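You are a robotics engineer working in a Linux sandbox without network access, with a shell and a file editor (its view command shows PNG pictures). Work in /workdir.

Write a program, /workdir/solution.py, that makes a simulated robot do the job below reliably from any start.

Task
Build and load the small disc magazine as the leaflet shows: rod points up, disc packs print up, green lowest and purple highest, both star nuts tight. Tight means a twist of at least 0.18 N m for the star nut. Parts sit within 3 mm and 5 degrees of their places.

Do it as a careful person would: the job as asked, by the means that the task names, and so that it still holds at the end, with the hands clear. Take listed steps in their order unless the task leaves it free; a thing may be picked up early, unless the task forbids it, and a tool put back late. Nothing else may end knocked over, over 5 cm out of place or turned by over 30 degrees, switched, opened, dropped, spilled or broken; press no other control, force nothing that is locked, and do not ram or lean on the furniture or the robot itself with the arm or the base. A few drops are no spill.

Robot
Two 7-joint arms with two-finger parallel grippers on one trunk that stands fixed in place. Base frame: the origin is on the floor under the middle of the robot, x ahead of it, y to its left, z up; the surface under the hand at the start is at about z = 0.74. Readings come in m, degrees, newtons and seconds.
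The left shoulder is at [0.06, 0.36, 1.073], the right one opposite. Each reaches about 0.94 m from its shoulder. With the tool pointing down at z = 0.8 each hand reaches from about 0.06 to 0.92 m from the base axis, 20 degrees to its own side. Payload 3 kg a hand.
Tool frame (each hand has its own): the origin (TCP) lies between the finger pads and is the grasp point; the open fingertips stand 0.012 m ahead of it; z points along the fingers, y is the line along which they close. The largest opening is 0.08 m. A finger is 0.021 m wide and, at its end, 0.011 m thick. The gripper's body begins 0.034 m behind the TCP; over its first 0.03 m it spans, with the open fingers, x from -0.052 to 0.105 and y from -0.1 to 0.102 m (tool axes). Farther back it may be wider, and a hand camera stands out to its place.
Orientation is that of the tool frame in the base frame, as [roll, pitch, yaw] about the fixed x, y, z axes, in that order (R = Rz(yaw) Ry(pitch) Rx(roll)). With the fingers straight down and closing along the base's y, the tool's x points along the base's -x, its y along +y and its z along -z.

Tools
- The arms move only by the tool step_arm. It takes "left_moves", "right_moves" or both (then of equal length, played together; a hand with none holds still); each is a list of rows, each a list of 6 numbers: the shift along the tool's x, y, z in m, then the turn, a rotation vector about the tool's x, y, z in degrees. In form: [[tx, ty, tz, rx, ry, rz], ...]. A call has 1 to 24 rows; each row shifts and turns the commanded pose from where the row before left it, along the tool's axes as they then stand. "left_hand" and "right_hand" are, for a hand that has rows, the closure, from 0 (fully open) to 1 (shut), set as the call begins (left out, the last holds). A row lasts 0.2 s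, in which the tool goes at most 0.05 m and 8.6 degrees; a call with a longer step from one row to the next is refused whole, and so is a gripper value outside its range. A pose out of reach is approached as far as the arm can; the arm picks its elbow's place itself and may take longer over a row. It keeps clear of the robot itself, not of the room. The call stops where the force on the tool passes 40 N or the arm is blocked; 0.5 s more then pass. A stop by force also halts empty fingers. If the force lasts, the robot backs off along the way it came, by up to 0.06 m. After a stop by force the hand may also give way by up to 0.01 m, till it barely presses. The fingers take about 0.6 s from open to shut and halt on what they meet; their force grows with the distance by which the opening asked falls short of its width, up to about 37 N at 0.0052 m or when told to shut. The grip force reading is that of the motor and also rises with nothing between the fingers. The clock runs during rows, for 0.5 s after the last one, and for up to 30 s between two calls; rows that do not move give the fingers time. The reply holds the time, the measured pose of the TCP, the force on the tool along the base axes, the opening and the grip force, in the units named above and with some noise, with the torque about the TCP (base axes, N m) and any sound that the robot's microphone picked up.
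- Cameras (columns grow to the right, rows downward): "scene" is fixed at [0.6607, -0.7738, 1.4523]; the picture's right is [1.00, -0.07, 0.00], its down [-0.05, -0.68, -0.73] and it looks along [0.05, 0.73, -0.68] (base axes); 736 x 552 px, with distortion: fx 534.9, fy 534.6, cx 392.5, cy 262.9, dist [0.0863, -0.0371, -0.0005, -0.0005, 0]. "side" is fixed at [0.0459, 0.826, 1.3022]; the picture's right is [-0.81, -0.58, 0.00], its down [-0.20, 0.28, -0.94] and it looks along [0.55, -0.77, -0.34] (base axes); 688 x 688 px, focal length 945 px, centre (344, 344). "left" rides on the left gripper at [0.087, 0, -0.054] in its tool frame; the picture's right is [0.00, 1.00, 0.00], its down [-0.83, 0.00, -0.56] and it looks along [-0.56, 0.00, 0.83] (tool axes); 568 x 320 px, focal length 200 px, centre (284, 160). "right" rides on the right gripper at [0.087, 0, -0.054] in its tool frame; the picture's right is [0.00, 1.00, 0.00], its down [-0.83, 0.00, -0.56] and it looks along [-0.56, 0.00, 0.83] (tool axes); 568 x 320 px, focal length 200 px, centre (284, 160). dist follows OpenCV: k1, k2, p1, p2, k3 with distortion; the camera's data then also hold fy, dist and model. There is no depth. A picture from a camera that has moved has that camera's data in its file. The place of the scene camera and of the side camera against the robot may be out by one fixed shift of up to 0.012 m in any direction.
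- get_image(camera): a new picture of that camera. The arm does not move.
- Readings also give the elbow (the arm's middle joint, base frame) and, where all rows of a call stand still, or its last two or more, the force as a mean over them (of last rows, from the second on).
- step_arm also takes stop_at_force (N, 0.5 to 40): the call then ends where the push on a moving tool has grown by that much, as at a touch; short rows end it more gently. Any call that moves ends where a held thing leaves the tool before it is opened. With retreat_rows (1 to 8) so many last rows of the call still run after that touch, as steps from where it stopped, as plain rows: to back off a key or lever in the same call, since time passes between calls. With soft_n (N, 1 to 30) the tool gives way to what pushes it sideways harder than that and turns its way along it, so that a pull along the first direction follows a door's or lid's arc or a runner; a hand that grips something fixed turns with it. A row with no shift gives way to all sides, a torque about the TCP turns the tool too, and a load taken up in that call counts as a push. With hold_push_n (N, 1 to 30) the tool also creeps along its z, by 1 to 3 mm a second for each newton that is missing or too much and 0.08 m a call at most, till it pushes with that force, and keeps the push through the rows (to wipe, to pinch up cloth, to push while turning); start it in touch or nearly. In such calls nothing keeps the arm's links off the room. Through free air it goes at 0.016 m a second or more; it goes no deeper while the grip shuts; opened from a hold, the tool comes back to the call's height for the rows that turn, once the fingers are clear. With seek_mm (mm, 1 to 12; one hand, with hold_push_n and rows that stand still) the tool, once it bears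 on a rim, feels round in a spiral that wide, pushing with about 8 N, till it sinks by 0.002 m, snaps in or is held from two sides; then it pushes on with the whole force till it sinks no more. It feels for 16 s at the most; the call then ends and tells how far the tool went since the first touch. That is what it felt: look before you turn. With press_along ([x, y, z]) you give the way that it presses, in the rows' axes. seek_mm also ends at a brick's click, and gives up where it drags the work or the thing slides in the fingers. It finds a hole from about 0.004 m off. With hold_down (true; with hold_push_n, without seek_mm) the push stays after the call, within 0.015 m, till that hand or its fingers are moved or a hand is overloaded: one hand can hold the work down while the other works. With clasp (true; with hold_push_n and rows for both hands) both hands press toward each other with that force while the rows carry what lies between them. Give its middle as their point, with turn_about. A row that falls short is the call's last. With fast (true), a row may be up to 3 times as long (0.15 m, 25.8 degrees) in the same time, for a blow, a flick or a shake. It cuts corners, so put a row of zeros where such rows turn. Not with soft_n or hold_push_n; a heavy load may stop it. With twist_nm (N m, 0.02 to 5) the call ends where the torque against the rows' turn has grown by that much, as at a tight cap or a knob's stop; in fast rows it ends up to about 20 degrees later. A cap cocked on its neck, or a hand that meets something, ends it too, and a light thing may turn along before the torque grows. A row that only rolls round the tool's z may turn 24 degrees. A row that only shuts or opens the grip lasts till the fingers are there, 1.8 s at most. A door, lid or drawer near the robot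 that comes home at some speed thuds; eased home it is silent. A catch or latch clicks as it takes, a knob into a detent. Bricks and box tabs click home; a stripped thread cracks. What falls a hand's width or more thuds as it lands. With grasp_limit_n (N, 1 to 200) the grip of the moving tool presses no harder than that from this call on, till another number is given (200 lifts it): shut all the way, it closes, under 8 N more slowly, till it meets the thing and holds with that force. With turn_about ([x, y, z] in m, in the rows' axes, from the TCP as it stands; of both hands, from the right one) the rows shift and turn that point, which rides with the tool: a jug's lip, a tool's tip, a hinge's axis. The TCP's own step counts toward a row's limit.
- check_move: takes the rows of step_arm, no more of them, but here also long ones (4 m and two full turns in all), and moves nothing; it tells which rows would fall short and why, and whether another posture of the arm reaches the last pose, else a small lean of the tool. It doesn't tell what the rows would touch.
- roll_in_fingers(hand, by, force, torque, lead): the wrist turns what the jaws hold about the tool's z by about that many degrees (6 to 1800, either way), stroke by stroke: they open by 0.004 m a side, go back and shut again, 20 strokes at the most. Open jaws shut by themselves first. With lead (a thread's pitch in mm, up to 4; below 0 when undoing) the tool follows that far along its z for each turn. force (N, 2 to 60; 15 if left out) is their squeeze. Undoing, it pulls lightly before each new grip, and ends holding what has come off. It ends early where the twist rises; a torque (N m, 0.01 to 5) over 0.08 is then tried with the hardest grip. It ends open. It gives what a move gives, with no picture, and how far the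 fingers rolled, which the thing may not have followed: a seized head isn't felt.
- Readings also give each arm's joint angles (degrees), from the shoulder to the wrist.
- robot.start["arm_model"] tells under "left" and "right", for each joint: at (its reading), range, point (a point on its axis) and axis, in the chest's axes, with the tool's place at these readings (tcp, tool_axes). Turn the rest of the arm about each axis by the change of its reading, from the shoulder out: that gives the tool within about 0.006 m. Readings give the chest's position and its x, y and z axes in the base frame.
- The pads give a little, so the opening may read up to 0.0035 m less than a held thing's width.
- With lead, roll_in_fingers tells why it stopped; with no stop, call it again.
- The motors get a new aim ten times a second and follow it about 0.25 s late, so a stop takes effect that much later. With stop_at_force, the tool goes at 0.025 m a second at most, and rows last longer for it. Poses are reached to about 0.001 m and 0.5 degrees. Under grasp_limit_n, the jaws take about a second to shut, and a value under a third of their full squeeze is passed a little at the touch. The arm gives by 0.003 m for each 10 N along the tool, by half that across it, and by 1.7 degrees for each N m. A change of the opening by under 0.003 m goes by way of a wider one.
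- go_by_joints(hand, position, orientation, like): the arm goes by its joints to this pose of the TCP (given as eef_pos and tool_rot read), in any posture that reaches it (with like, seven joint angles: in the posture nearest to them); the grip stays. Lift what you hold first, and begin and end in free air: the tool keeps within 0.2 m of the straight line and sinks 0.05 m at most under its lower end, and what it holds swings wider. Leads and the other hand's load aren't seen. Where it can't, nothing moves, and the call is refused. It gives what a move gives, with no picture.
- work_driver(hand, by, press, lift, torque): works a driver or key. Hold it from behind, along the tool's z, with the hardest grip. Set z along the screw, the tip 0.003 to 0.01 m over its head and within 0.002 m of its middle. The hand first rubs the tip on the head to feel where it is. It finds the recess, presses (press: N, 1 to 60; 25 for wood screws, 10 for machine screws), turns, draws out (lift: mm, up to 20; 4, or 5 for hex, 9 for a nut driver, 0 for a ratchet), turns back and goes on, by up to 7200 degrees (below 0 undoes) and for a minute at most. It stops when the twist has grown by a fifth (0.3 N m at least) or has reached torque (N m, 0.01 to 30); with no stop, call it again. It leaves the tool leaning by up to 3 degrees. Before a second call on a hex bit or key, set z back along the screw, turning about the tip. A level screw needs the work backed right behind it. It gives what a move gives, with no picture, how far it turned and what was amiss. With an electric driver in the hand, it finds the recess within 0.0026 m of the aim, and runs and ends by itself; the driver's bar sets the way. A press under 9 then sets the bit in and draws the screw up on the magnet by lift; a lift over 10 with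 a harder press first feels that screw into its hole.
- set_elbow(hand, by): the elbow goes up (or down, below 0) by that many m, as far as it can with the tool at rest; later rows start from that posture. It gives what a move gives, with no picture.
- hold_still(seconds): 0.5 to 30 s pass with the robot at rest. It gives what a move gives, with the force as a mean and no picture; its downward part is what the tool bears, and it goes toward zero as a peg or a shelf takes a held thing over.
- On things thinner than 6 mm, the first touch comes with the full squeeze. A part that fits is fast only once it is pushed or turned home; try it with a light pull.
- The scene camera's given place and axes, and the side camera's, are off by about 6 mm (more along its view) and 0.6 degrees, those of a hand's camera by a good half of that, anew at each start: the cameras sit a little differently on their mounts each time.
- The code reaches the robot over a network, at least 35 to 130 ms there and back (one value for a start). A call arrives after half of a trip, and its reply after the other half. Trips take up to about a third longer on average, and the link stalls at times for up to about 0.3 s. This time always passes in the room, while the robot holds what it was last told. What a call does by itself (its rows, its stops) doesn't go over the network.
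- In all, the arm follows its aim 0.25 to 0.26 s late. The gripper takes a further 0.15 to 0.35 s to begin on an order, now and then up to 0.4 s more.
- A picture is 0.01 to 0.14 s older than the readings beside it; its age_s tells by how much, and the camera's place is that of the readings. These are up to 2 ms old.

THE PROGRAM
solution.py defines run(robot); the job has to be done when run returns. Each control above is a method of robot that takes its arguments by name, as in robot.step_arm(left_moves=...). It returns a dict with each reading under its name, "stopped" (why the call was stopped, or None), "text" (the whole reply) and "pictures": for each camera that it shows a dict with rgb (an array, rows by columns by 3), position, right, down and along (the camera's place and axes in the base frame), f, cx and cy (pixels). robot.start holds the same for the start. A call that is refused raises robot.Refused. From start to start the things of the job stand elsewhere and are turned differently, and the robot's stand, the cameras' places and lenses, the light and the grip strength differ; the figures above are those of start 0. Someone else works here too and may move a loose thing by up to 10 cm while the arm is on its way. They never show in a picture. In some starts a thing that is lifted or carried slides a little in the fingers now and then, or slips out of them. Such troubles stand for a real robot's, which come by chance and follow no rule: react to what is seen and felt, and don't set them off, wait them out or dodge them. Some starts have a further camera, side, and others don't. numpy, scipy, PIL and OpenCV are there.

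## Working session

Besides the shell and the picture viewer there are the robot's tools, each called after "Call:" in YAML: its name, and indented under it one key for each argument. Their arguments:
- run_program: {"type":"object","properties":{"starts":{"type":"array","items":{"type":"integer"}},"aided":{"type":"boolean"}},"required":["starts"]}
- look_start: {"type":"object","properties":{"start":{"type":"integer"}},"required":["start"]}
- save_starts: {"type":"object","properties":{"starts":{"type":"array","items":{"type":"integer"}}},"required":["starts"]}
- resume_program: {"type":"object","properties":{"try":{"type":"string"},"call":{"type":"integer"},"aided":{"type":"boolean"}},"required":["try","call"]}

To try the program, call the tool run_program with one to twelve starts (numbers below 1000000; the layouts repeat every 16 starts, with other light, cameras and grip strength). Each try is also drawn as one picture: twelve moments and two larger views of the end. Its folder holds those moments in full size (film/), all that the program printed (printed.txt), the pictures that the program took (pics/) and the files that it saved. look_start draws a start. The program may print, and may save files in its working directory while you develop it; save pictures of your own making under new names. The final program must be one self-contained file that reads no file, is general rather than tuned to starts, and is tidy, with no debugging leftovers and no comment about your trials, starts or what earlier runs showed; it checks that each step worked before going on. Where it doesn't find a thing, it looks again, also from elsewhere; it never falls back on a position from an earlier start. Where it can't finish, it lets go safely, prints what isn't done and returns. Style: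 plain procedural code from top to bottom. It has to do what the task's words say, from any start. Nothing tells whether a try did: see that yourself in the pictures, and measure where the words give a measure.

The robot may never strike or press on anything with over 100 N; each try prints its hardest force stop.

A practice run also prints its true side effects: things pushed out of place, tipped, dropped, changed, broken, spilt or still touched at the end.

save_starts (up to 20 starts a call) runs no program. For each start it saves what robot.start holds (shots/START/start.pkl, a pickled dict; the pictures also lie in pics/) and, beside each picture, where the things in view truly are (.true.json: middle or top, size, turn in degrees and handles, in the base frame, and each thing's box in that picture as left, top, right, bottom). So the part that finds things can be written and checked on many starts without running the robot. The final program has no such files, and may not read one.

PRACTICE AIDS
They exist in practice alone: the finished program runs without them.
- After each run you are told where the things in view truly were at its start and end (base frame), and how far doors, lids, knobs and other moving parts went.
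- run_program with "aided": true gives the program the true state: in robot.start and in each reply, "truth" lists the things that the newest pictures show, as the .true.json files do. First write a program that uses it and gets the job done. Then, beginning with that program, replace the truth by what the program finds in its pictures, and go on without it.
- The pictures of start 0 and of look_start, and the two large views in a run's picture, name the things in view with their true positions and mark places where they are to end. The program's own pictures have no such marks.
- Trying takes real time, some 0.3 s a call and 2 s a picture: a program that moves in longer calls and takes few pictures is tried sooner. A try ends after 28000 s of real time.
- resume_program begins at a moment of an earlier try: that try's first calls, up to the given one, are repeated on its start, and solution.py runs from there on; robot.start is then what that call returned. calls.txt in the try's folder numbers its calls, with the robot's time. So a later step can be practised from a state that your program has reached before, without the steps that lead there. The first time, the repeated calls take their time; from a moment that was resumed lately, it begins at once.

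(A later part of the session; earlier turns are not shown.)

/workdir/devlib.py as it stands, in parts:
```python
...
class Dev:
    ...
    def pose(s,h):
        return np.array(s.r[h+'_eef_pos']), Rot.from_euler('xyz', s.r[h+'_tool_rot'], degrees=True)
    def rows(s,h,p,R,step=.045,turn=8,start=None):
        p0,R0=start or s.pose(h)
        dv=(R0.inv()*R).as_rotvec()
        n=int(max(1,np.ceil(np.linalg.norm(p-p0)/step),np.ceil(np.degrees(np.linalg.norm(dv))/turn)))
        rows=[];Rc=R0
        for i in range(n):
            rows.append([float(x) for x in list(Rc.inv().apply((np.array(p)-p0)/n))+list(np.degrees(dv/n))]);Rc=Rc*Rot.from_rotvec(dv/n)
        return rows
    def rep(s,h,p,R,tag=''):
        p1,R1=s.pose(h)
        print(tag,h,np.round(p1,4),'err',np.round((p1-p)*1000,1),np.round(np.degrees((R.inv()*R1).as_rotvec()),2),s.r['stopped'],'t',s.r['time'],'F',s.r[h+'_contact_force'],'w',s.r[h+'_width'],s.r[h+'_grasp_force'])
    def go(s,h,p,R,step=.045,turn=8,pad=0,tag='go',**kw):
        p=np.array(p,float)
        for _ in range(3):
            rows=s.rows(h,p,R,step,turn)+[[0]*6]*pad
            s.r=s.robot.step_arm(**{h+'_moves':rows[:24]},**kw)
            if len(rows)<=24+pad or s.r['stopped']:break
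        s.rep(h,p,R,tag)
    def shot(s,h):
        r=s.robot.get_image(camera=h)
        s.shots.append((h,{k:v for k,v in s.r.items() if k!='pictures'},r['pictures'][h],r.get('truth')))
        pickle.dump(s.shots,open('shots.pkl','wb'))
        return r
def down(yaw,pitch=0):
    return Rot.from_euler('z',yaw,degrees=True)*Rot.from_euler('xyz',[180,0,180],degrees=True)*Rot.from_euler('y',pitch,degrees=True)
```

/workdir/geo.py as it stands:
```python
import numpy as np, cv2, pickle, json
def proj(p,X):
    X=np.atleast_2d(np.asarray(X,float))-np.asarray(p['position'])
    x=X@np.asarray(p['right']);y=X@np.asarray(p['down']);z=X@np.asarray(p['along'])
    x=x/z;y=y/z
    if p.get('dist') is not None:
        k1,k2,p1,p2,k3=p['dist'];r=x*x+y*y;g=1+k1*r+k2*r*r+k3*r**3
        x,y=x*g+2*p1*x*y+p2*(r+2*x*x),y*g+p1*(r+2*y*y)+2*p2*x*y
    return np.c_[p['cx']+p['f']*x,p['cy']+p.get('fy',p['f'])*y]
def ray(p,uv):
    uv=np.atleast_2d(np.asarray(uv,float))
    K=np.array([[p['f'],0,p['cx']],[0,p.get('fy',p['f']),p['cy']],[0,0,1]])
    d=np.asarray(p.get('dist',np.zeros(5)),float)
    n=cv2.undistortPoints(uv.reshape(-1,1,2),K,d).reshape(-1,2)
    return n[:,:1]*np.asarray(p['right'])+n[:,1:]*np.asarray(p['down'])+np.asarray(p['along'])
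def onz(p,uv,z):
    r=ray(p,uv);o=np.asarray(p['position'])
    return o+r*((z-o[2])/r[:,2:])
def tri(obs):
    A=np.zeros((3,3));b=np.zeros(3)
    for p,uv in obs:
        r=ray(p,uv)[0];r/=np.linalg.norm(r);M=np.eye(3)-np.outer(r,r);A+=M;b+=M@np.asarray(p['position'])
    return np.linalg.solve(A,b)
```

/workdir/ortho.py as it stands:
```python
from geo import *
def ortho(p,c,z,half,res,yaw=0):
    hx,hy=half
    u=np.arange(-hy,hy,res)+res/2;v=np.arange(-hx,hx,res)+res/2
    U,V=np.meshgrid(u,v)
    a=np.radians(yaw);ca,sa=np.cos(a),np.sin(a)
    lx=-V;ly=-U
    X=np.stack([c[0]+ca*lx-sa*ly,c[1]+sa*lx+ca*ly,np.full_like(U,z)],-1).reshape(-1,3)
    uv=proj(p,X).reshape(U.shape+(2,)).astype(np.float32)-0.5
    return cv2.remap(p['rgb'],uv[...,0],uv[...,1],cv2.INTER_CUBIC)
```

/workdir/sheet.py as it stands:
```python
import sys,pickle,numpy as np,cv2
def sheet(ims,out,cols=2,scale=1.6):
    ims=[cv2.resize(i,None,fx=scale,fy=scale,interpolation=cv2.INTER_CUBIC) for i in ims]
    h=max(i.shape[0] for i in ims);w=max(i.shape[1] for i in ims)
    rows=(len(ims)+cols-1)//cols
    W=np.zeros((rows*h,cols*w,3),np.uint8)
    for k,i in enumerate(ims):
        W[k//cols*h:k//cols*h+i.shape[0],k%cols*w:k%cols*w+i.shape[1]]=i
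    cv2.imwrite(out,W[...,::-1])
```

View /workdir/v/a.png

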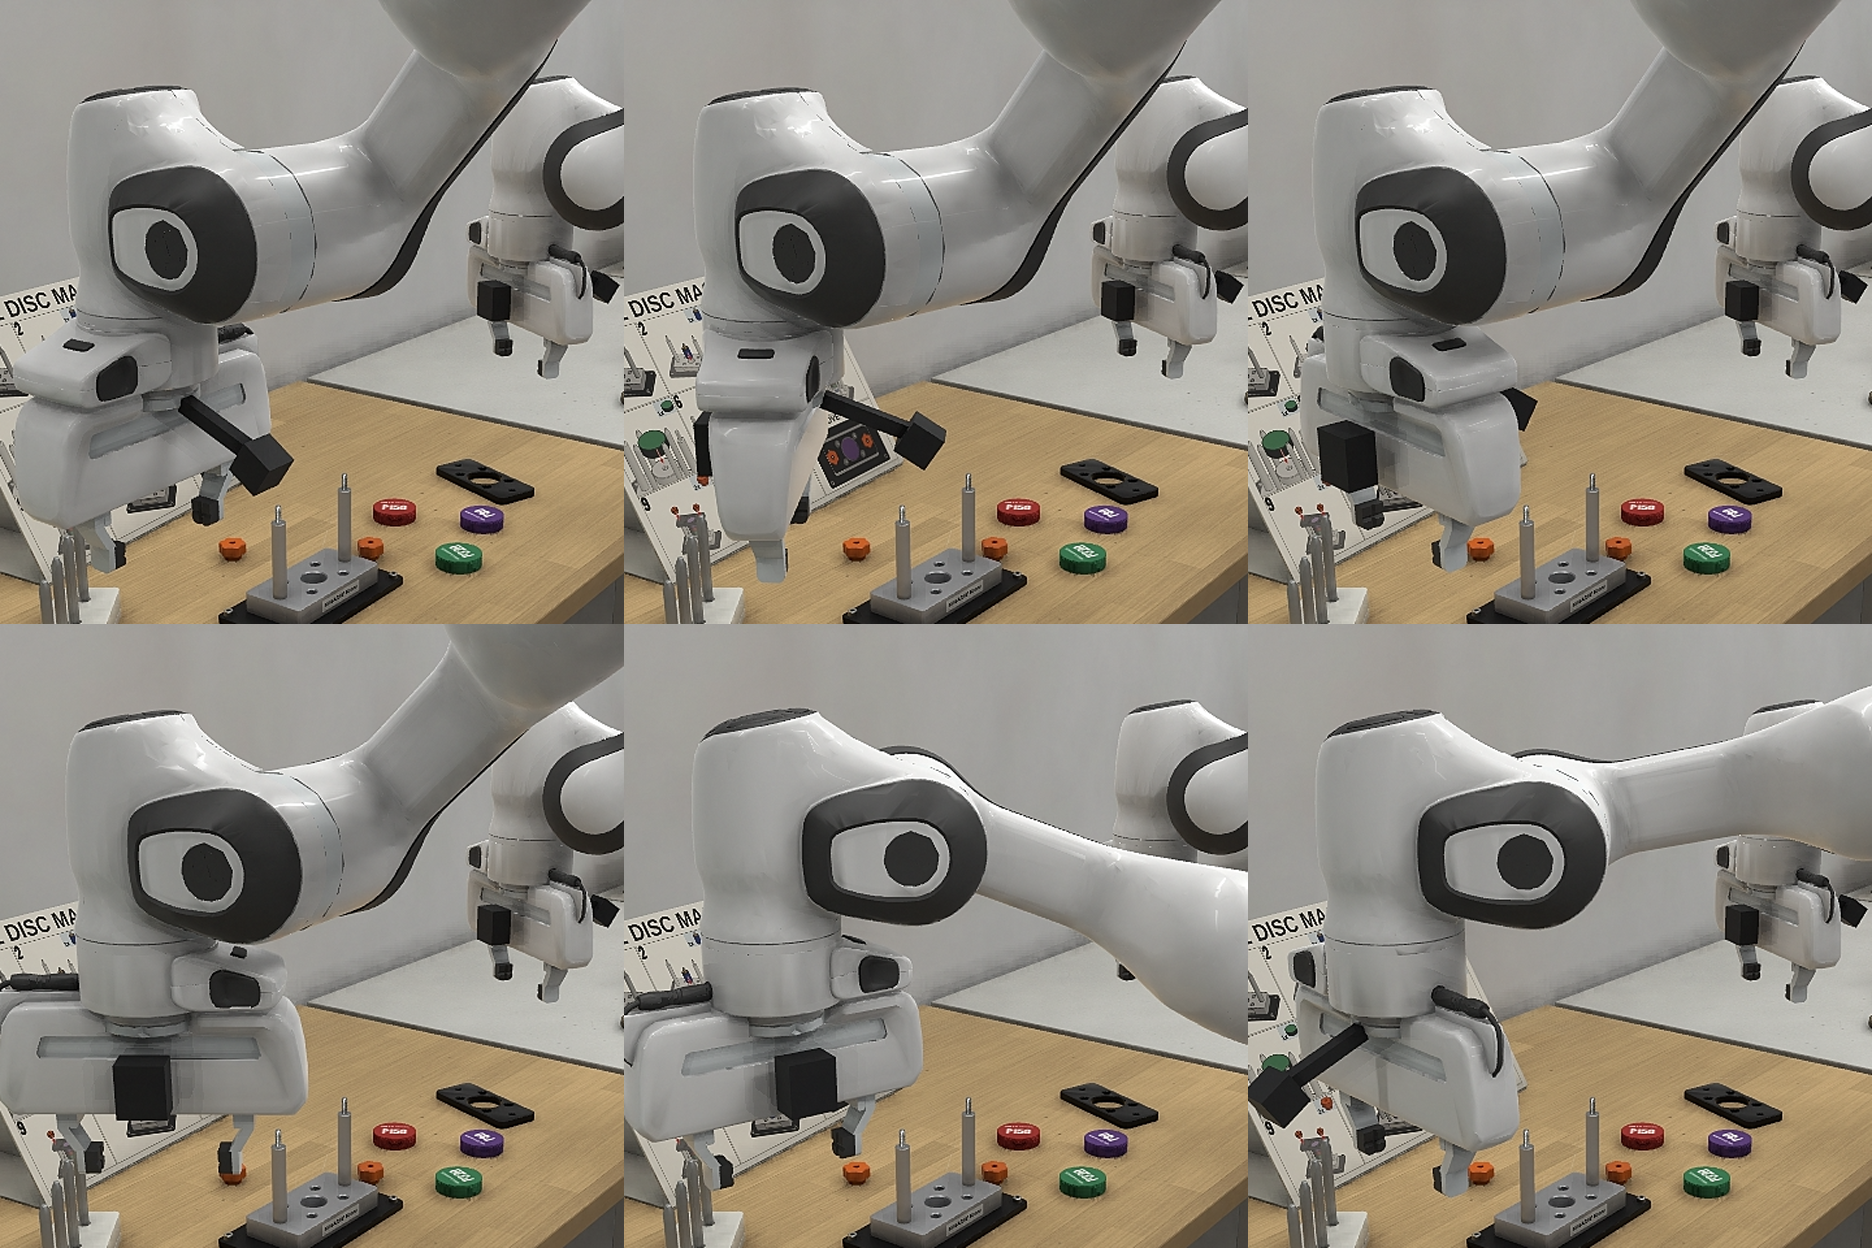

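View /workdir/v/b.png

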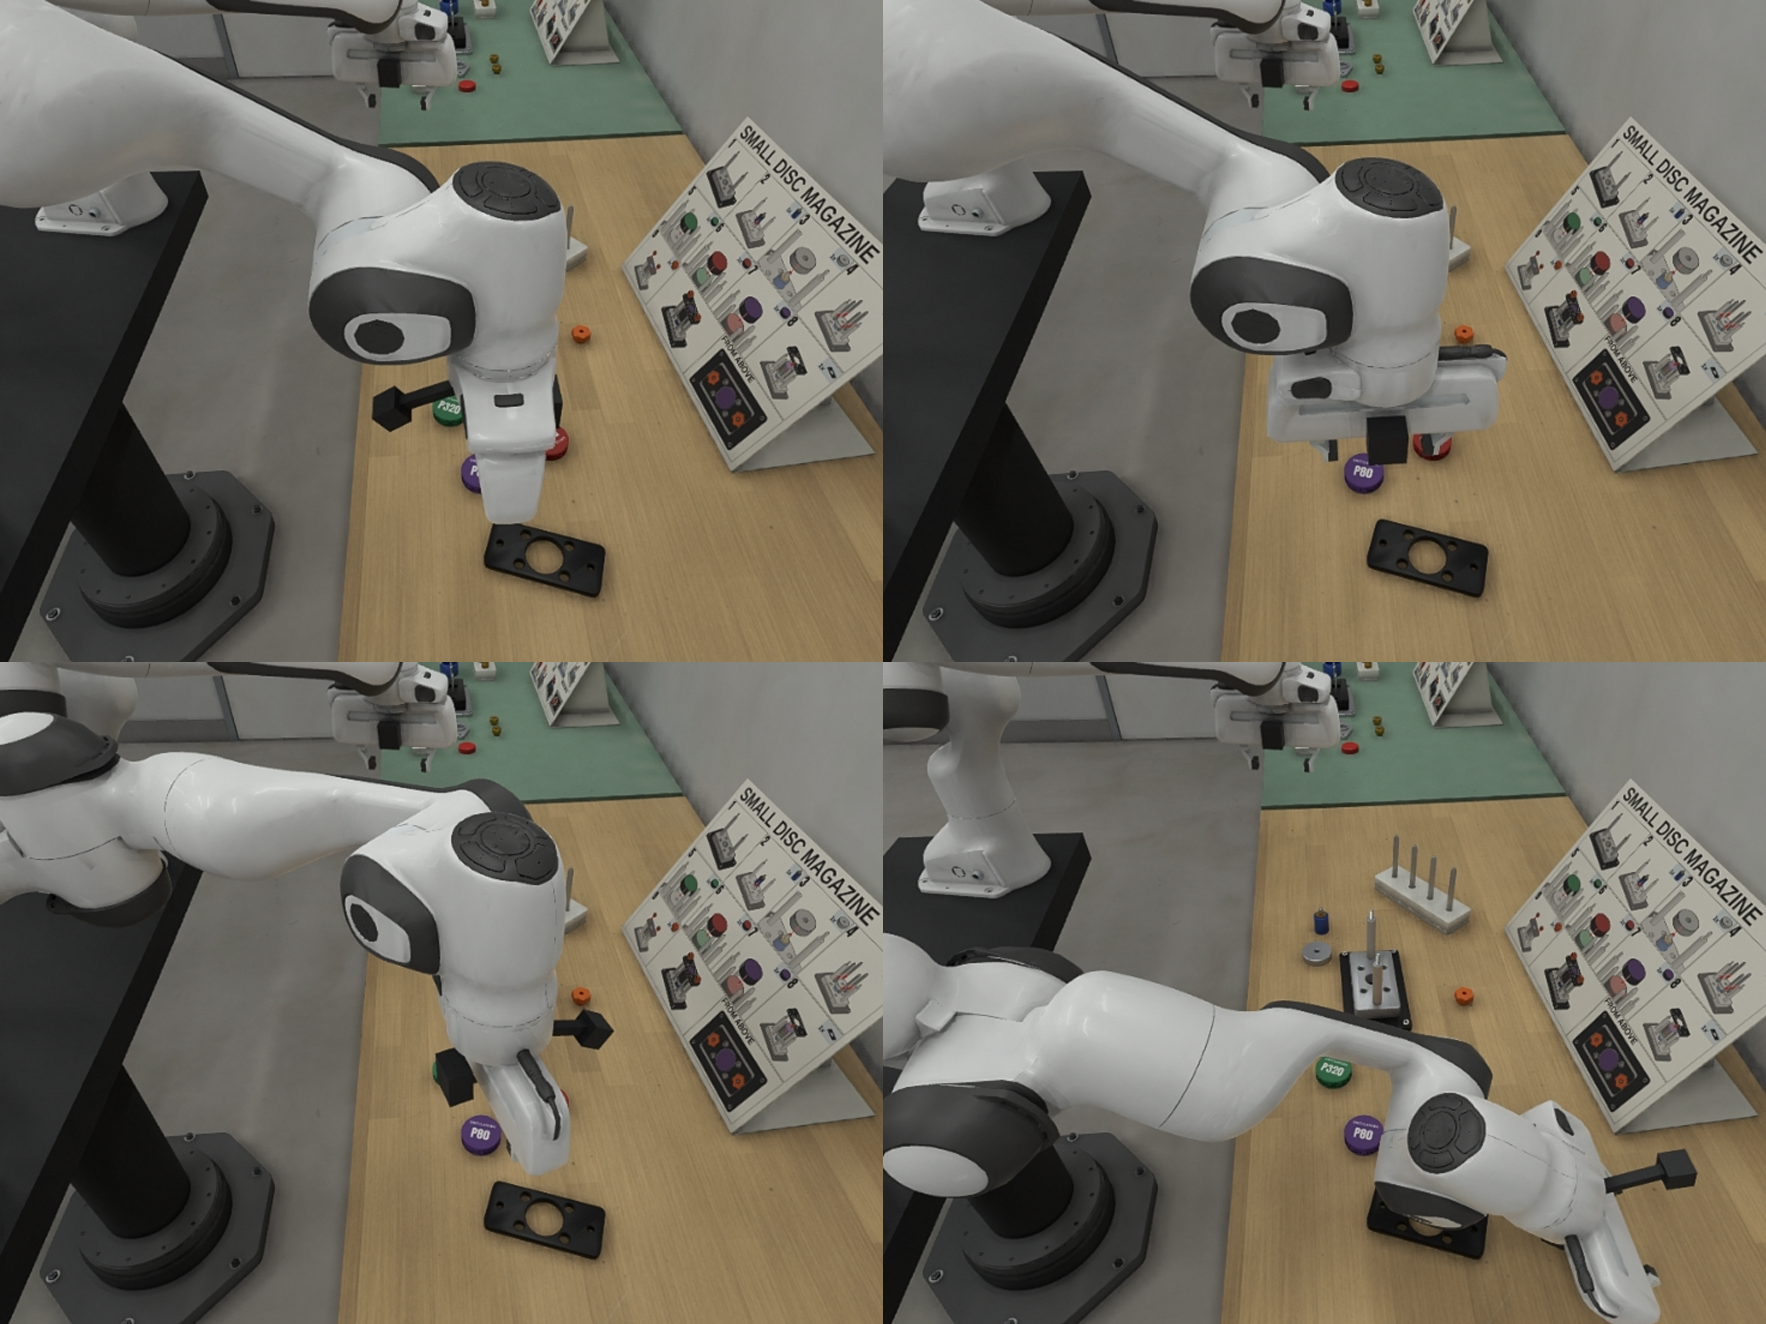

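```bash
cd /workdir; cat > t.py <<'E'
from geo import *
from sheet import sheet
from scipy.spatial.transform import Rotation as Rot
s=pickle.load(open('runs/004_start0/shots.pkl','rb'))
ims=[]
for i,ax,off in((1,0,(0,0,0)),(3,1,(-.045,0,0)),(3,1,(0,0,0))):
    r=s[i][1];p=s[i][2];R=Rot.from_euler('xyz',r['left_tool_rot'],degrees=True);t=np.array(r['left_eef_pos'])
    print(R.inv().apply(p['position']-t))
    u=np.arange(-.125,.125,.0004);v=np.arange(-.18,.04,.0004);U,V=np.meshgrid(u,v)
    L=np.zeros(U.shape+(3,))+off;L[...,ax]=U;L[...,2]=V
    uv=proj(p,R.apply(L.reshape(-1,3))+t).reshape(U.shape+(2,)).astype(np.float32)-.5
    im=cv2.remap(p['rgb'],uv[...,0],uv[...,1],cv2.INTER_CUBIC)
    im=np.clip((im/255.)**.7*255,0,255).astype(np.uint8)
    for a in np.arange(-.12,.121,.02):
        for b in np.arange(-.18,.041,.02):
            cv2.circle(im,(int((a+.125)/.0004),int((b+.18)/.0004)),2 if abs(a)+abs(b)>.001 else 4,(255,0,0),-1)
    ims.append(im)
sheet(ims,'v/a.png',3,1)
E
python3 t.py
```

```text
[ 0.15146344  0.74635466 -0.33323074]
[-0.74892754  0.15285426 -0.33056183]
[-0.74892754  0.15285426 -0.33056183]
```

View /workdir/v/a.png

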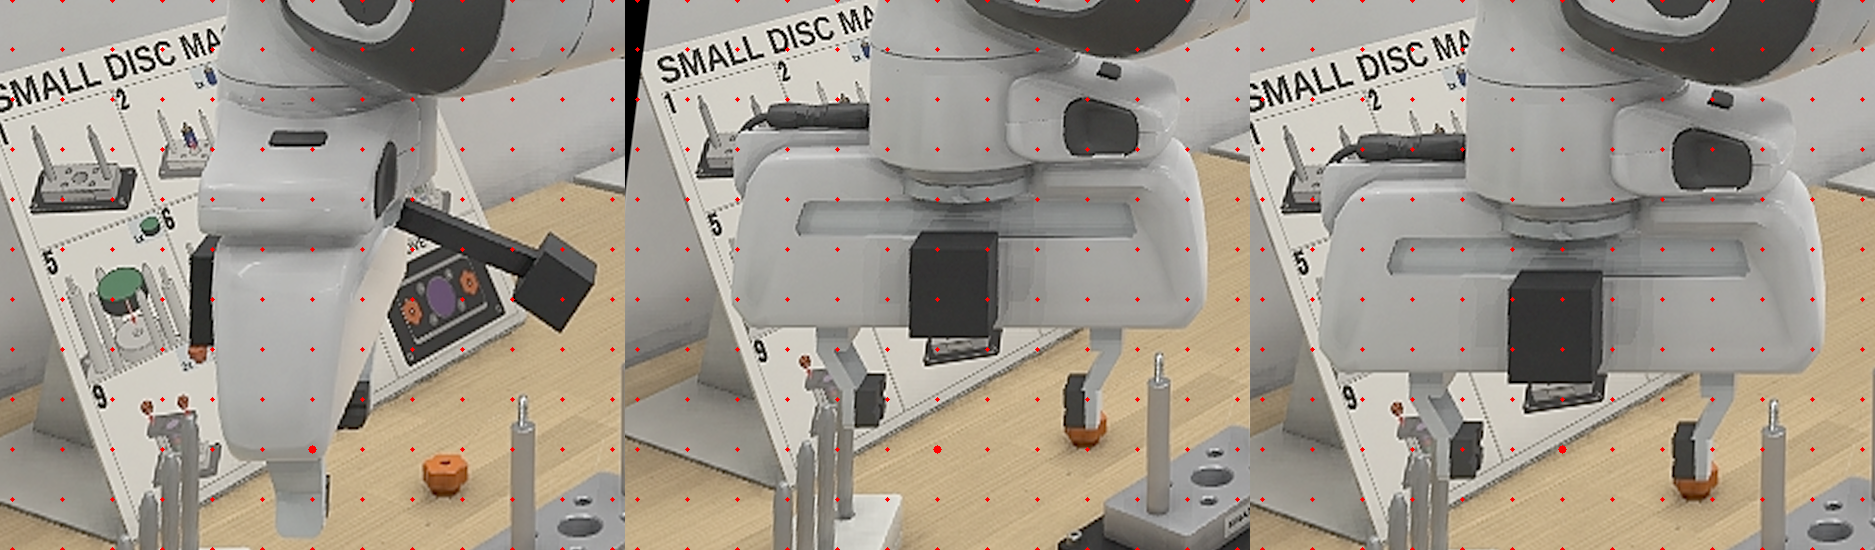

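```bash
cd /workdir; cat > t.py <<'E'
from geo import *
from sheet import sheet
from ortho import ortho
from scipy.spatial.transform import Rotation as Rot
s=pickle.load(open('runs/003_start0/shots.pkl','rb'))
c={'left':np.array([ 1.5 ,  1.95, -6.83, -0.99,  0.5 ,  0.53]), 'right':np.array([ 2.43, -1.23, -1.05,  0.55,  0.11, -1.29])}
def cal(i):
    h,_,p,_=s[i];p=dict(p)
    if h in c:
        R=Rot.from_matrix(np.c_[p['right'],p['down'],p['along']]).as_matrix()
        p['position']=p['position']+R@c[h][:3]*.001;R=R@Rot.from_rotvec(c[h][3:]*.005).as_matrix()
        p['right'],p['down'],p['along']=R.T;p['f']=200.25
    return p
def side(i,xy,z0,z1,half,res=.000125):
    p=cal(i);d=np.array([*xy,0])-p['position'];d[2]=0;d/=np.linalg.norm(d);n=np.array([d[1],-d[0],0])
    U,V=np.meshgrid(np.arange(-half,half,res),np.arange(z1,z0,-res))
    X=np.array([*xy,0])+U[...,None]*n+V[...,None]*[0,0,1]
    uv=proj(p,X.reshape(-1,3)).reshape(U.shape+(2,)).astype(np.float32)-.5
    im=cv2.remap(p['rgb'],uv[...,0],uv[...,1],cv2.INTER_CUBIC)
    for z in np.arange(.74,z1,.005):
        r=int((z1-z)/res);cv2.line(im,(0,r),(14 if round(z*1000)%10==0 else 6,r),(255,0,0));cv2.circle(im,(int(half/res),r),1,(255,0,0),-1)
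    return im
ims=[side(20,(.653,.13),.73,.80,.028),side(25,(.663,.133),.73,.80,.028),side(13,(.747,-.152),.72,.79,.028),side(25,(.883,-.068),.72,.79,.028),
 side(17,(.822,.21),.80,.87,.028),
 ortho(cal(14),(.747,-.152),.758,(.028,.028),.000125),ortho(cal(12),(.747,-.152),.758,(.028,.028),.000125),ortho(cal(21),(.643,.06),.754,(.028,.028),.000125),ortho(cal(18),(.653,.13),.773,(.028,.028),.000125),ortho(cal(9),(.756,-.41),.75,(.07,.056),.00025,-20)]
sheet(ims,'v/a.png',5,.85)
E
python3 t.py
```

```text
(no output)
```

View /workdir/v/a.png

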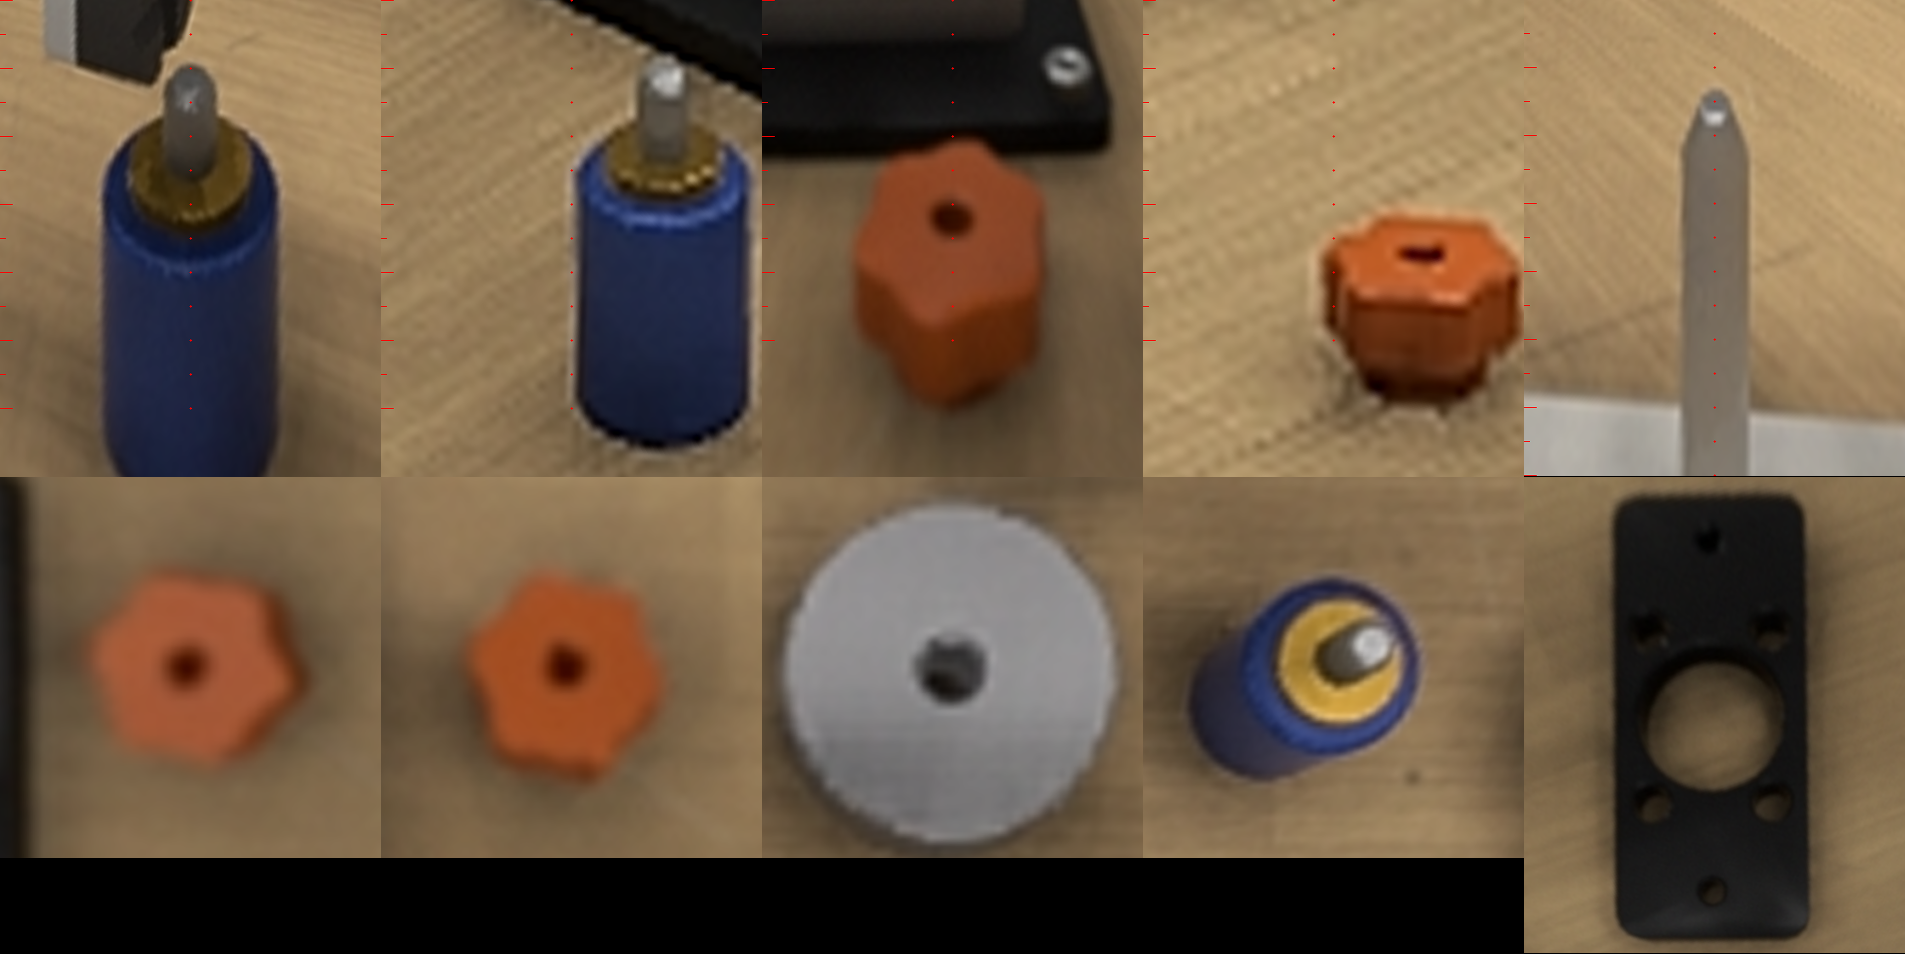

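```bash
cd /workdir; cat >> devlib.py <<'E'
def settle(D,h,p,R,tol=.0003,n=4):
    p=np.array(p,float)
    for i in range(n):
        p0,R0=D.pose(h);e=p-p0;er=(R0.inv()*R).as_rotvec()
        if np.hypot(*e[:2])<tol and abs(e[2])<.0015 and np.linalg.norm(er)<.006:break
        g=1 if i==0 else .7
        D.r=D.robot.step_arm(**{h+'_moves':[[float(x) for x in list(R0.inv().apply(e)*g)+list(np.degrees(er)*g)],[0]*6,[0]*6]})
    D.rep(h,p,R,'settle%d'%i)
def grip(D,h,w,**kw):
    D.r=D.robot.step_arm(**{h+'_moves':[[0]*6],h+'_hand':float(1-w/.08)},**kw)
    print('grip',w,D.r[h+'_width'],D.r[h+'_grasp_force'],D.r[h+'_contact_force'],D.r['time'],D.r['stopped'])
def truth(D,name):
    for t in D.r['truth']:
        if t['name']==name:print('   T',name,t['centre'],t['yaw'],t['tilt'],t.get('foot_top_z'))
def lower(D,h,z,f=6,step=.005):
    p,R=D.pose(h);q=p.copy();q[2]=z
    D.r=D.robot.step_arm(**{h+'_moves':D.rows(h,q,R,step)[:24]},stop_at_force=f);D.rep(h,q,R,'lower')
    ex=[l for l in D.r['text'].split('\n') if not l.startswith(('left','right','chest','time'))]
    if ex:print('   ',ex)
def up(D,h,z):
    p,R=D.pose(h);p[2]=z;D.go(h,p,R,step=.03,tag='up')
E
cat > solution.py <<'E'
import sys; sys.path.insert(0,'/workdir')
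from devlib import *
def run(robot):
    D=Dev(robot);B=np.array([.7301,-.03])
    def pick(h,xy,z,R,w,zup=.93):
        D.go(h,[*xy,zup],R,**{h+'_hand':float(1-w/.08)});D.go(h,[*xy,z+.03],R,pad=2);D.go(h,[*xy,z],R,step=.015,pad=2);settle(D,h,[*xy,z],R);grip(D,h,0);up(D,h,zup)
    def place(h,xy,z0,z1,R,w,name,zup=.93,f=6):
        D.go(h,[*xy,zup],R);D.go(h,[*xy,z0],R,step=.03,pad=2);settle(D,h,[*xy,z0],R);D.shot(h);lower(D,h,z1,f);truth(D,name);grip(D,h,w);up(D,h,zup);truth(D,name)
    D.go('right',[.5,-.4,1.05],down(0))
    h='left'
    pick(h,[.653,.130],.775,down(0),.05)
    place(h,B,.807,.775,down(-60),.04,'lift cylinder')
    pick(h,[.643,.060],.756,down(0),.075)
    place(h,B,.816,.79,down(-60),.06,'lift plate')
    D.shot('side')
    for xy,pit,hole in(([.795,.247],0,(-.018,-.0255)),([.822,.210],0,(.018,-.0255)),([.850,.173],15,(-.018,.0255)),([.878,.137],22,(.018,.0255))):
        pick(h,xy,.836,down(-10,-pit),.03,.97)
        place(h,B+hole,.86,.828,down(-25,-pit),.022,'guide rod',.97)
    D.shot('side')
    D.go('left',[.5,.4,1.05],down(0))
    h='right'
    for xy,z,n in(([.66,-.192],.797,'fine'),([.787,-.256],.812,'medium'),([.693,-.297],.827,'coarse')):
        pick(h,xy,.757,down(70 if n=='fine' else 0),.07)
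        place(h,B,.878,z+.012,down(90),.06,n+' disc pack')
        D.shot('side')
    pick(h,[.756,-.410],.7545,down(-20),.078)
    place(h,B,.88,.85,down(90),.075,'ring plate')
    D.shot('side');D.shot('right')
E
```

```text
(no output)
```

Call:
run_program:
  starts: [0]
  aided: true

```text
start 0: the program ran to its end; ended at 252 s after 186 calls; force stops 0; side effects: none; picture: runs/005_start0/film.png
truly, at the start (base frame, m): lift cylinder middle [0.653, 0.13, 0.764], turned 120.0 degrees; lift plate middle [0.643, 0.06, 0.747], turned -76.0 degrees; guide rod middle [0.795, 0.247, 0.801], turned -53.0 degrees; guide rod middle [0.822, 0.21, 0.801], turned -53.0 degrees; guide rod middle [0.85, 0.173, 0.801], turned -53.0 degrees; guide rod middle [0.878, 0.137, 0.801], turned -53.0 degrees; fine disc pack middle [0.66, -0.192, 0.747], turned -25.0 degrees; medium disc pack middle [0.787, -0.256, 0.747], turned -148.0 degrees; coarse disc pack middle [0.693, -0.297, 0.747], turned -18.0 degrees; ring plate middle [0.756, -0.41, 0.745], turned 160.0 degrees; star nut middle [0.747, -0.152, 0.749], turned -12.0 degrees; star nut middle [0.867, -0.063, 0.749], turned -118.0 degrees; rod block middle [0.836, 0.192, 0.754], turned -53.0 degrees
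truly, at the end (base frame, m): lift cylinder middle [0.722, -0.025, 0.786], turned 66.0 degrees; lift plate middle [0.742, -0.033, 0.792], turned -143.0 degrees; guide rod middle [0.712, -0.056, 0.801], turned -68.0 degrees; guide rod middle [0.748, -0.057, 0.801], turned -67.0 degrees; guide rod middle [0.712, -0.004, 0.801], turned -43.0 degrees; guide rod middle [0.748, -0.005, 0.801], turned -68.0 degrees; fine disc pack middle [0.725, -0.03, 0.824], turned 0.0 degrees; medium disc pack middle [0.725, -0.03, 0.839], turned -56.0 degrees; coarse disc pack middle [0.73, -0.03, 0.854], turned 72.0 degrees; ring plate middle [0.728, -0.029, 0.866], turned -90.0 degrees; star nut middle [0.747, -0.152, 0.749], turned -12.0 degrees; star nut middle [0.867, -0.063, 0.749], turned -118.0 degrees; rod block middle [0.836, 0.192, 0.754], turned -53.0 degrees; leaflet middle [1.084, -0.096, 0.873], turned -85.0 degrees
0.2] w 0.0485 36.7
lower right [ 0.7303 -0.0294  0.8635] err [ 0.6  0.4 24.5] [0.1 0.1 0. ] stopped in row 5 (right hand): the force on the tool changed by as much as was asked; the commanded pose now lies on the row's line, as far along as the tool got t 227.6 F [1.2, -0.6, 1.8] w 0.0485 37.0
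    ["stopped in row 5 (right hand): the force on the tool changed by as much as was asked; the commanded pose now lies on the row's line, as far along as the tool got"]
   T coarse disc pack [0.73, -0.03, 0.854] 72.0 0 [0.847, 0.862]
grip 0.06 0.0603 0.1 [-0.2, 0.1, 0.4] 228.8 None
up right [ 0.7293 -0.0312  0.9294] err [-0.6 -0.8 -0.6] [ 0.1  0.4 -0.1] None t 229.9 F [-0.4, 0.2, -0.7] w 0.0603 0.1
   T coarse disc pack [0.729, -0.03, 0.854] 72.0 4 [0.844, 0.864]
go right [ 0.7565 -0.4085  0.9285] err [ 0.5  1.5 -1.5] [-0.4 -0.   0.2] None t 233.3 F [-0.3, 0.5, -1.1] w 0.0786 0.1
go right [ 0.7545 -0.4094  0.7834] err [-1.5  0.6 -1.1] [ 0.2  0.1 -0.1] None t 235.1 F [-0.2, 0.1, -0.1] w 0.0786 0.1
go right [ 0.7568 -0.4097  0.7553] err [0.8 0.3 0.8] [ 0.2  0.1 -0.1] None t 236.4 F [0.5, -0.5, -0.8] w 0.0786 0.0
settle2 right [ 0.7561 -0.4099  0.7544] err [ 0.1  0.1 -0.1] [ 0.2 -0.  -0.1] None t 238.7 F [-0.3, 1.5, -0.2] w 0.0786 0.2
grip 0 0.0575 37.1 [-0.2, 1.9, 1.1] 240.4 None
up right [ 0.7554 -0.4121  0.9301] err [-0.7 -2.2  0.1] [0. 0. 0.] None t 242.1 F [0.6, -0.1, -2.0] w 0.0575 36.8
go right [ 0.7322 -0.0285  0.9315] err [2.1 1.5 1.5] [ 0.2 -0.2  0.5] None t 245.5 F [-0.2, -0.8, -2.3] w 0.0575 36.8
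go right [ 0.7306 -0.0311  0.8797] err [ 0.5 -1.1 -0.3] [-0.1 -0.1 -0.1] None t 246.8 F [0.0, -0.8, -1.3] w 0.0575 37.3
settle1 right [ 0.7298 -0.03    0.8802] err [-0.3  0.   0.2] [-0.  -0.1 -0.1] None t 248.0 F [0.4, 0.2, -1.9] w 0.0575 37.3
lower right [ 0.7305 -0.0289  0.8754] err [ 0.7  1.1 25.4] [0. 0. 0.] stopped in row 4 (right hand): the force on the tool changed by as much as was asked; the commanded pose now lies on the row's line, as far along as the tool got t 249.3 F [0.1, -0.1, 1.1] w 0.0575 37.0
    ["stopped in row 4 (right hand): the force on the tool changed by as much as was asked; the commanded pose now lies on the row's line, as far along as the tool got"]
   T ring plate [0.73, -0.029, 0.866] -90.0 0 [0.861, 0.872]
grip 0.075 0.0747 0.1 [0.5, -0.9, -0.5] 250.5 None
up right [ 0.7291 -0.029   0.9289] err [-1.3 -0.1 -1.1] [ 0.1  0.4 -0. ] None t 251.4 F [0.4, -0.2, 0.0] w 0.0747 0.0
   T ring plate [0.728, -0.029, 0.866] -90.0 3 [0.859, 0.873]
```

```bash
cd /workdir; grep -v '^go\|^up\|^    \["stopped' runs/005_start0/printed.txt | sed 's/stopped in row.*tool got/STOP/' | cut -c1-200 | head -56
```

```text
settle3 left [0.6528 0.1296 0.7751] err [-0.2 -0.4  0.1] [ 0.   0.3 -0. ] None t 10.8 F [0.1, -0.4, 0.3] w 0.0498 0.0
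grip 0 0.0245 37.6 [-0.3, -0.1, 0.0] 12.6 None
settle3 left [ 0.7307 -0.0298  0.8073] err [0.6 0.2 0.3] [ 0.4 -0.3  0.2] None t 23.0 F [-1.2, 1.7, -0.9] w 0.0245 36.4
lower left [ 0.7309 -0.0296  0.8077] err [ 0.2  0.2 32.7] [-0.   0.2 -0.1] STOP t 23.9 F [-5.7, 7.3, 5.4] w 0.0245 37.1
   T lift cylinder [0.731, -0.03, 0.797] 60.0 0 [0.773, 0.822]
grip 0.04 0.0402 0.1 [-3.9, 2.9, 0.9] 24.8 None
   T lift cylinder [0.724, -0.027, 0.786] 64.0 21 [0.759, 0.814]
settle1 left [0.6432 0.0598 0.7555] err [ 0.2 -0.2 -0.5] [-0.1 -0.   0.2] None t 32.9 F [-0.4, -0.1, -0.1] w 0.0757 0.0
grip 0 0.0485 37.4 [0.8, -1.0, -0.5] 34.6 None
settle3 left [ 0.7304 -0.0296  0.8158] err [ 0.3  0.4 -0.2] [-0.2 -0.3  0.2] None t 45.0 F [1.1, -2.2, 12.1] w 0.0485 36.9
lower left [ 0.7305 -0.0296  0.8127] err [ 0.1  0.  22.7] [0. 0. 0.] STOP t 46.2 F [1.6, -2.3, 1.3] w 0.0487 36.5
   T lift plate [0.73, -0.029, 0.806] -140.0 28 [0.786, 0.826]
grip 0.06 0.0597 0.1 [-1.0, 0.2, 0.2] 47.7 None
   T lift plate [0.744, -0.04, 0.789] -137.0 44 [0.764, 0.815]
settle1 left [0.7949 0.2469 0.8353] err [-0.1 -0.1 -0.7] [0.1 0.1 0.3] None t 55.1 F [-0.4, -0.6, 0.0] w 0.0297 0.2
grip 0 0.0091 37.2 [0.3, 0.2, -0.3] 56.4 None
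settle3 left [ 0.7125 -0.0557  0.8606] err [ 0.4 -0.2  0.6] [0.4 0.3 0.1] None t 66.2 F [0.1, -1.2, -0.7] w 0.009 37.4
lower left [ 0.7125 -0.0553  0.8355] err [0.  0.4 7.5] [-0.  -0.1  0. ] STOP t 68.4 F [-0.4, -0.5, -0.1] w 0.009 37.1
   T guide rod [0.712, -0.055, 0.801] -68.0 1 [0.748, 0.855]
   T guide rod [0.822, 0.21, 0.801] -53.0 0 [0.748, 0.854]
   T guide rod [0.85, 0.173, 0.801] -53.0 0 [0.748, 0.854]
   T guide rod [0.878, 0.137, 0.801] -53.0 0 [0.748, 0.854]
grip 0.022 0.0218 0.1 [0.3, -0.7, 0.9] 69.8 None
   T guide rod [0.712, -0.056, 0.801] -68.0 0 [0.748, 0.854]
   T guide rod [0.822, 0.21, 0.801] -53.0 0 [0.748, 0.854]
   T guide rod [0.85, 0.173, 0.801] -53.0 0 [0.748, 0.854]
   T guide rod [0.878, 0.137, 0.801] -53.0 0 [0.748, 0.854]
settle3 left [0.8219 0.2092 0.8358] err [-0.1 -0.8 -0.2] [-0.1 -0.3 -0.2] None t 80.9 F [-0.3, 1.1, 0.6] w 0.0301 0.0
grip 0 0.0086 36.4 [1.0, 0.4, -0.3] 82.3 None
settle2 left [ 0.7479 -0.0556  0.86  ] err [-0.2 -0.1  0. ] [-0.3  0.1  0. ] None t 90.0 F [0.6, -0.1, -0.8] w 0.0086 37.5
lower left [ 0.7481 -0.0562  0.8537] err [ 0.2 -0.6 25.7] [0.  0.1 0. ] STOP t 91.3 F [-0.2, 0.3, -1.1] w 0.0086 37.8
   T guide rod [0.712, -0.056, 0.801] -68.0 0 [0.748, 0.854]
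   T guide rod [0.748, -0.056, 0.819] -68.0 0 [0.766, 0.872]
   T guide rod [0.85, 0.173, 0.801] -53.0 0 [0.748, 0.854]
   T guide rod [0.878, 0.137, 0.801] -53.0 0 [0.748, 0.854]
grip 0.022 0.0211 0.1 [3.5, 3.7, 0.3] 92.3 None
   T guide rod [0.712, -0.056, 0.801] -68.0 0 [0.748, 0.854]
   T guide rod [0.748, -0.056, 0.801] -66.0 1 [0.748, 0.855]
   T guide rod [0.85, 0.173, 0.801] -53.0 0 [0.748, 0.854]
   T guide rod [0.878, 0.137, 0.801] -53.0 0 [0.748, 0.854]
settle3 left [0.8495 0.1733 0.8357] err [-0.5  0.3 -0.3] [-0.03 -0.   -0.1 ] None t 104.8 F [0.0, -0.2, 0.2] w 0.03 0.0
grip 0 0.0091 36.9 [-0.3, 0.4, 0.4] 106.0 None
settle3 left [ 0.7125 -0.0043  0.8599] err [ 0.4  0.2 -0.1] [-0.1  -0.1  -0.39] None t 115.8 F [0.1, -0.6, 0.0] w 0.0091 36.5
lower left [ 0.7122 -0.0043  0.8536] err [-0.3  0.  25.6] [ 0.1  0.2 -0. ] STOP t 117.2 F [-0.5, 1.0, -0.2] w 0.0091 36.7
   T guide rod [0.712, -0.056, 0.801] -68.0 0 [0.748, 0.854]
   T guide rod [0.748, -0.056, 0.801] -66.0 1 [0.748, 0.855]
   T guide rod [0.713, -0.005, 0.819] -68.0 0 [0.766, 0.872]
   T guide rod [0.878, 0.137, 0.801] -53.0 0 [0.748, 0.854]
grip 0.022 0.0212 0.0 [-3.1, -5.5, -1.6] 118.3 None
   T guide rod [0.712, -0.056, 0.801] -68.0 0 [0.748, 0.854]
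   T guide rod [0.748, -0.056, 0.801] -66.0 1 [0.748, 0.855]
   T guide rod [0.712, -0.005, 0.801] -44.0 0 [0.748, 0.854]
   T guide rod [0.878, 0.137, 0.801] -53.0 0 [0.748, 0.854]
settle3 left [0.8777 0.1374 0.8361] err [-0.3  0.4  0.1] [-0.11  0.   -0.28] None t 128.7 F [-0.6, 0.3, 0.0] w 0.0298 0.0
grip 0 0.0092 37.3 [-0.5, -0.4, 0.2] 130.1 None
settle3 left [ 0.7477 -0.0048  0.8598] err [-0.4 -0.3 -0.2] [-0.01  0.2  -0.28] None t 139.4 F [-0.6, 0.7, -0.3] w 0.0092 37.5
```

```bash
cd /workdir; python3 -c "
from sheet import *
s=pickle.load(open('runs/005_start0/shots.pkl','rb'))
print([x[0] for x in s])
sheet([s[i][2]['rgb'][60:320,134:434] for i in (0,1,3,6,8,14)]+[s[i][2]['rgb'][300:560,150:450] for i in (2,7,9)],'v/a.png',3,2)
"
```

```text
['left', 'left', 'side', 'left', 'left', 'left', 'left', 'side', 'right', 'side', 'right', 'side', 'right', 'side', 'right', 'side', 'right']
```

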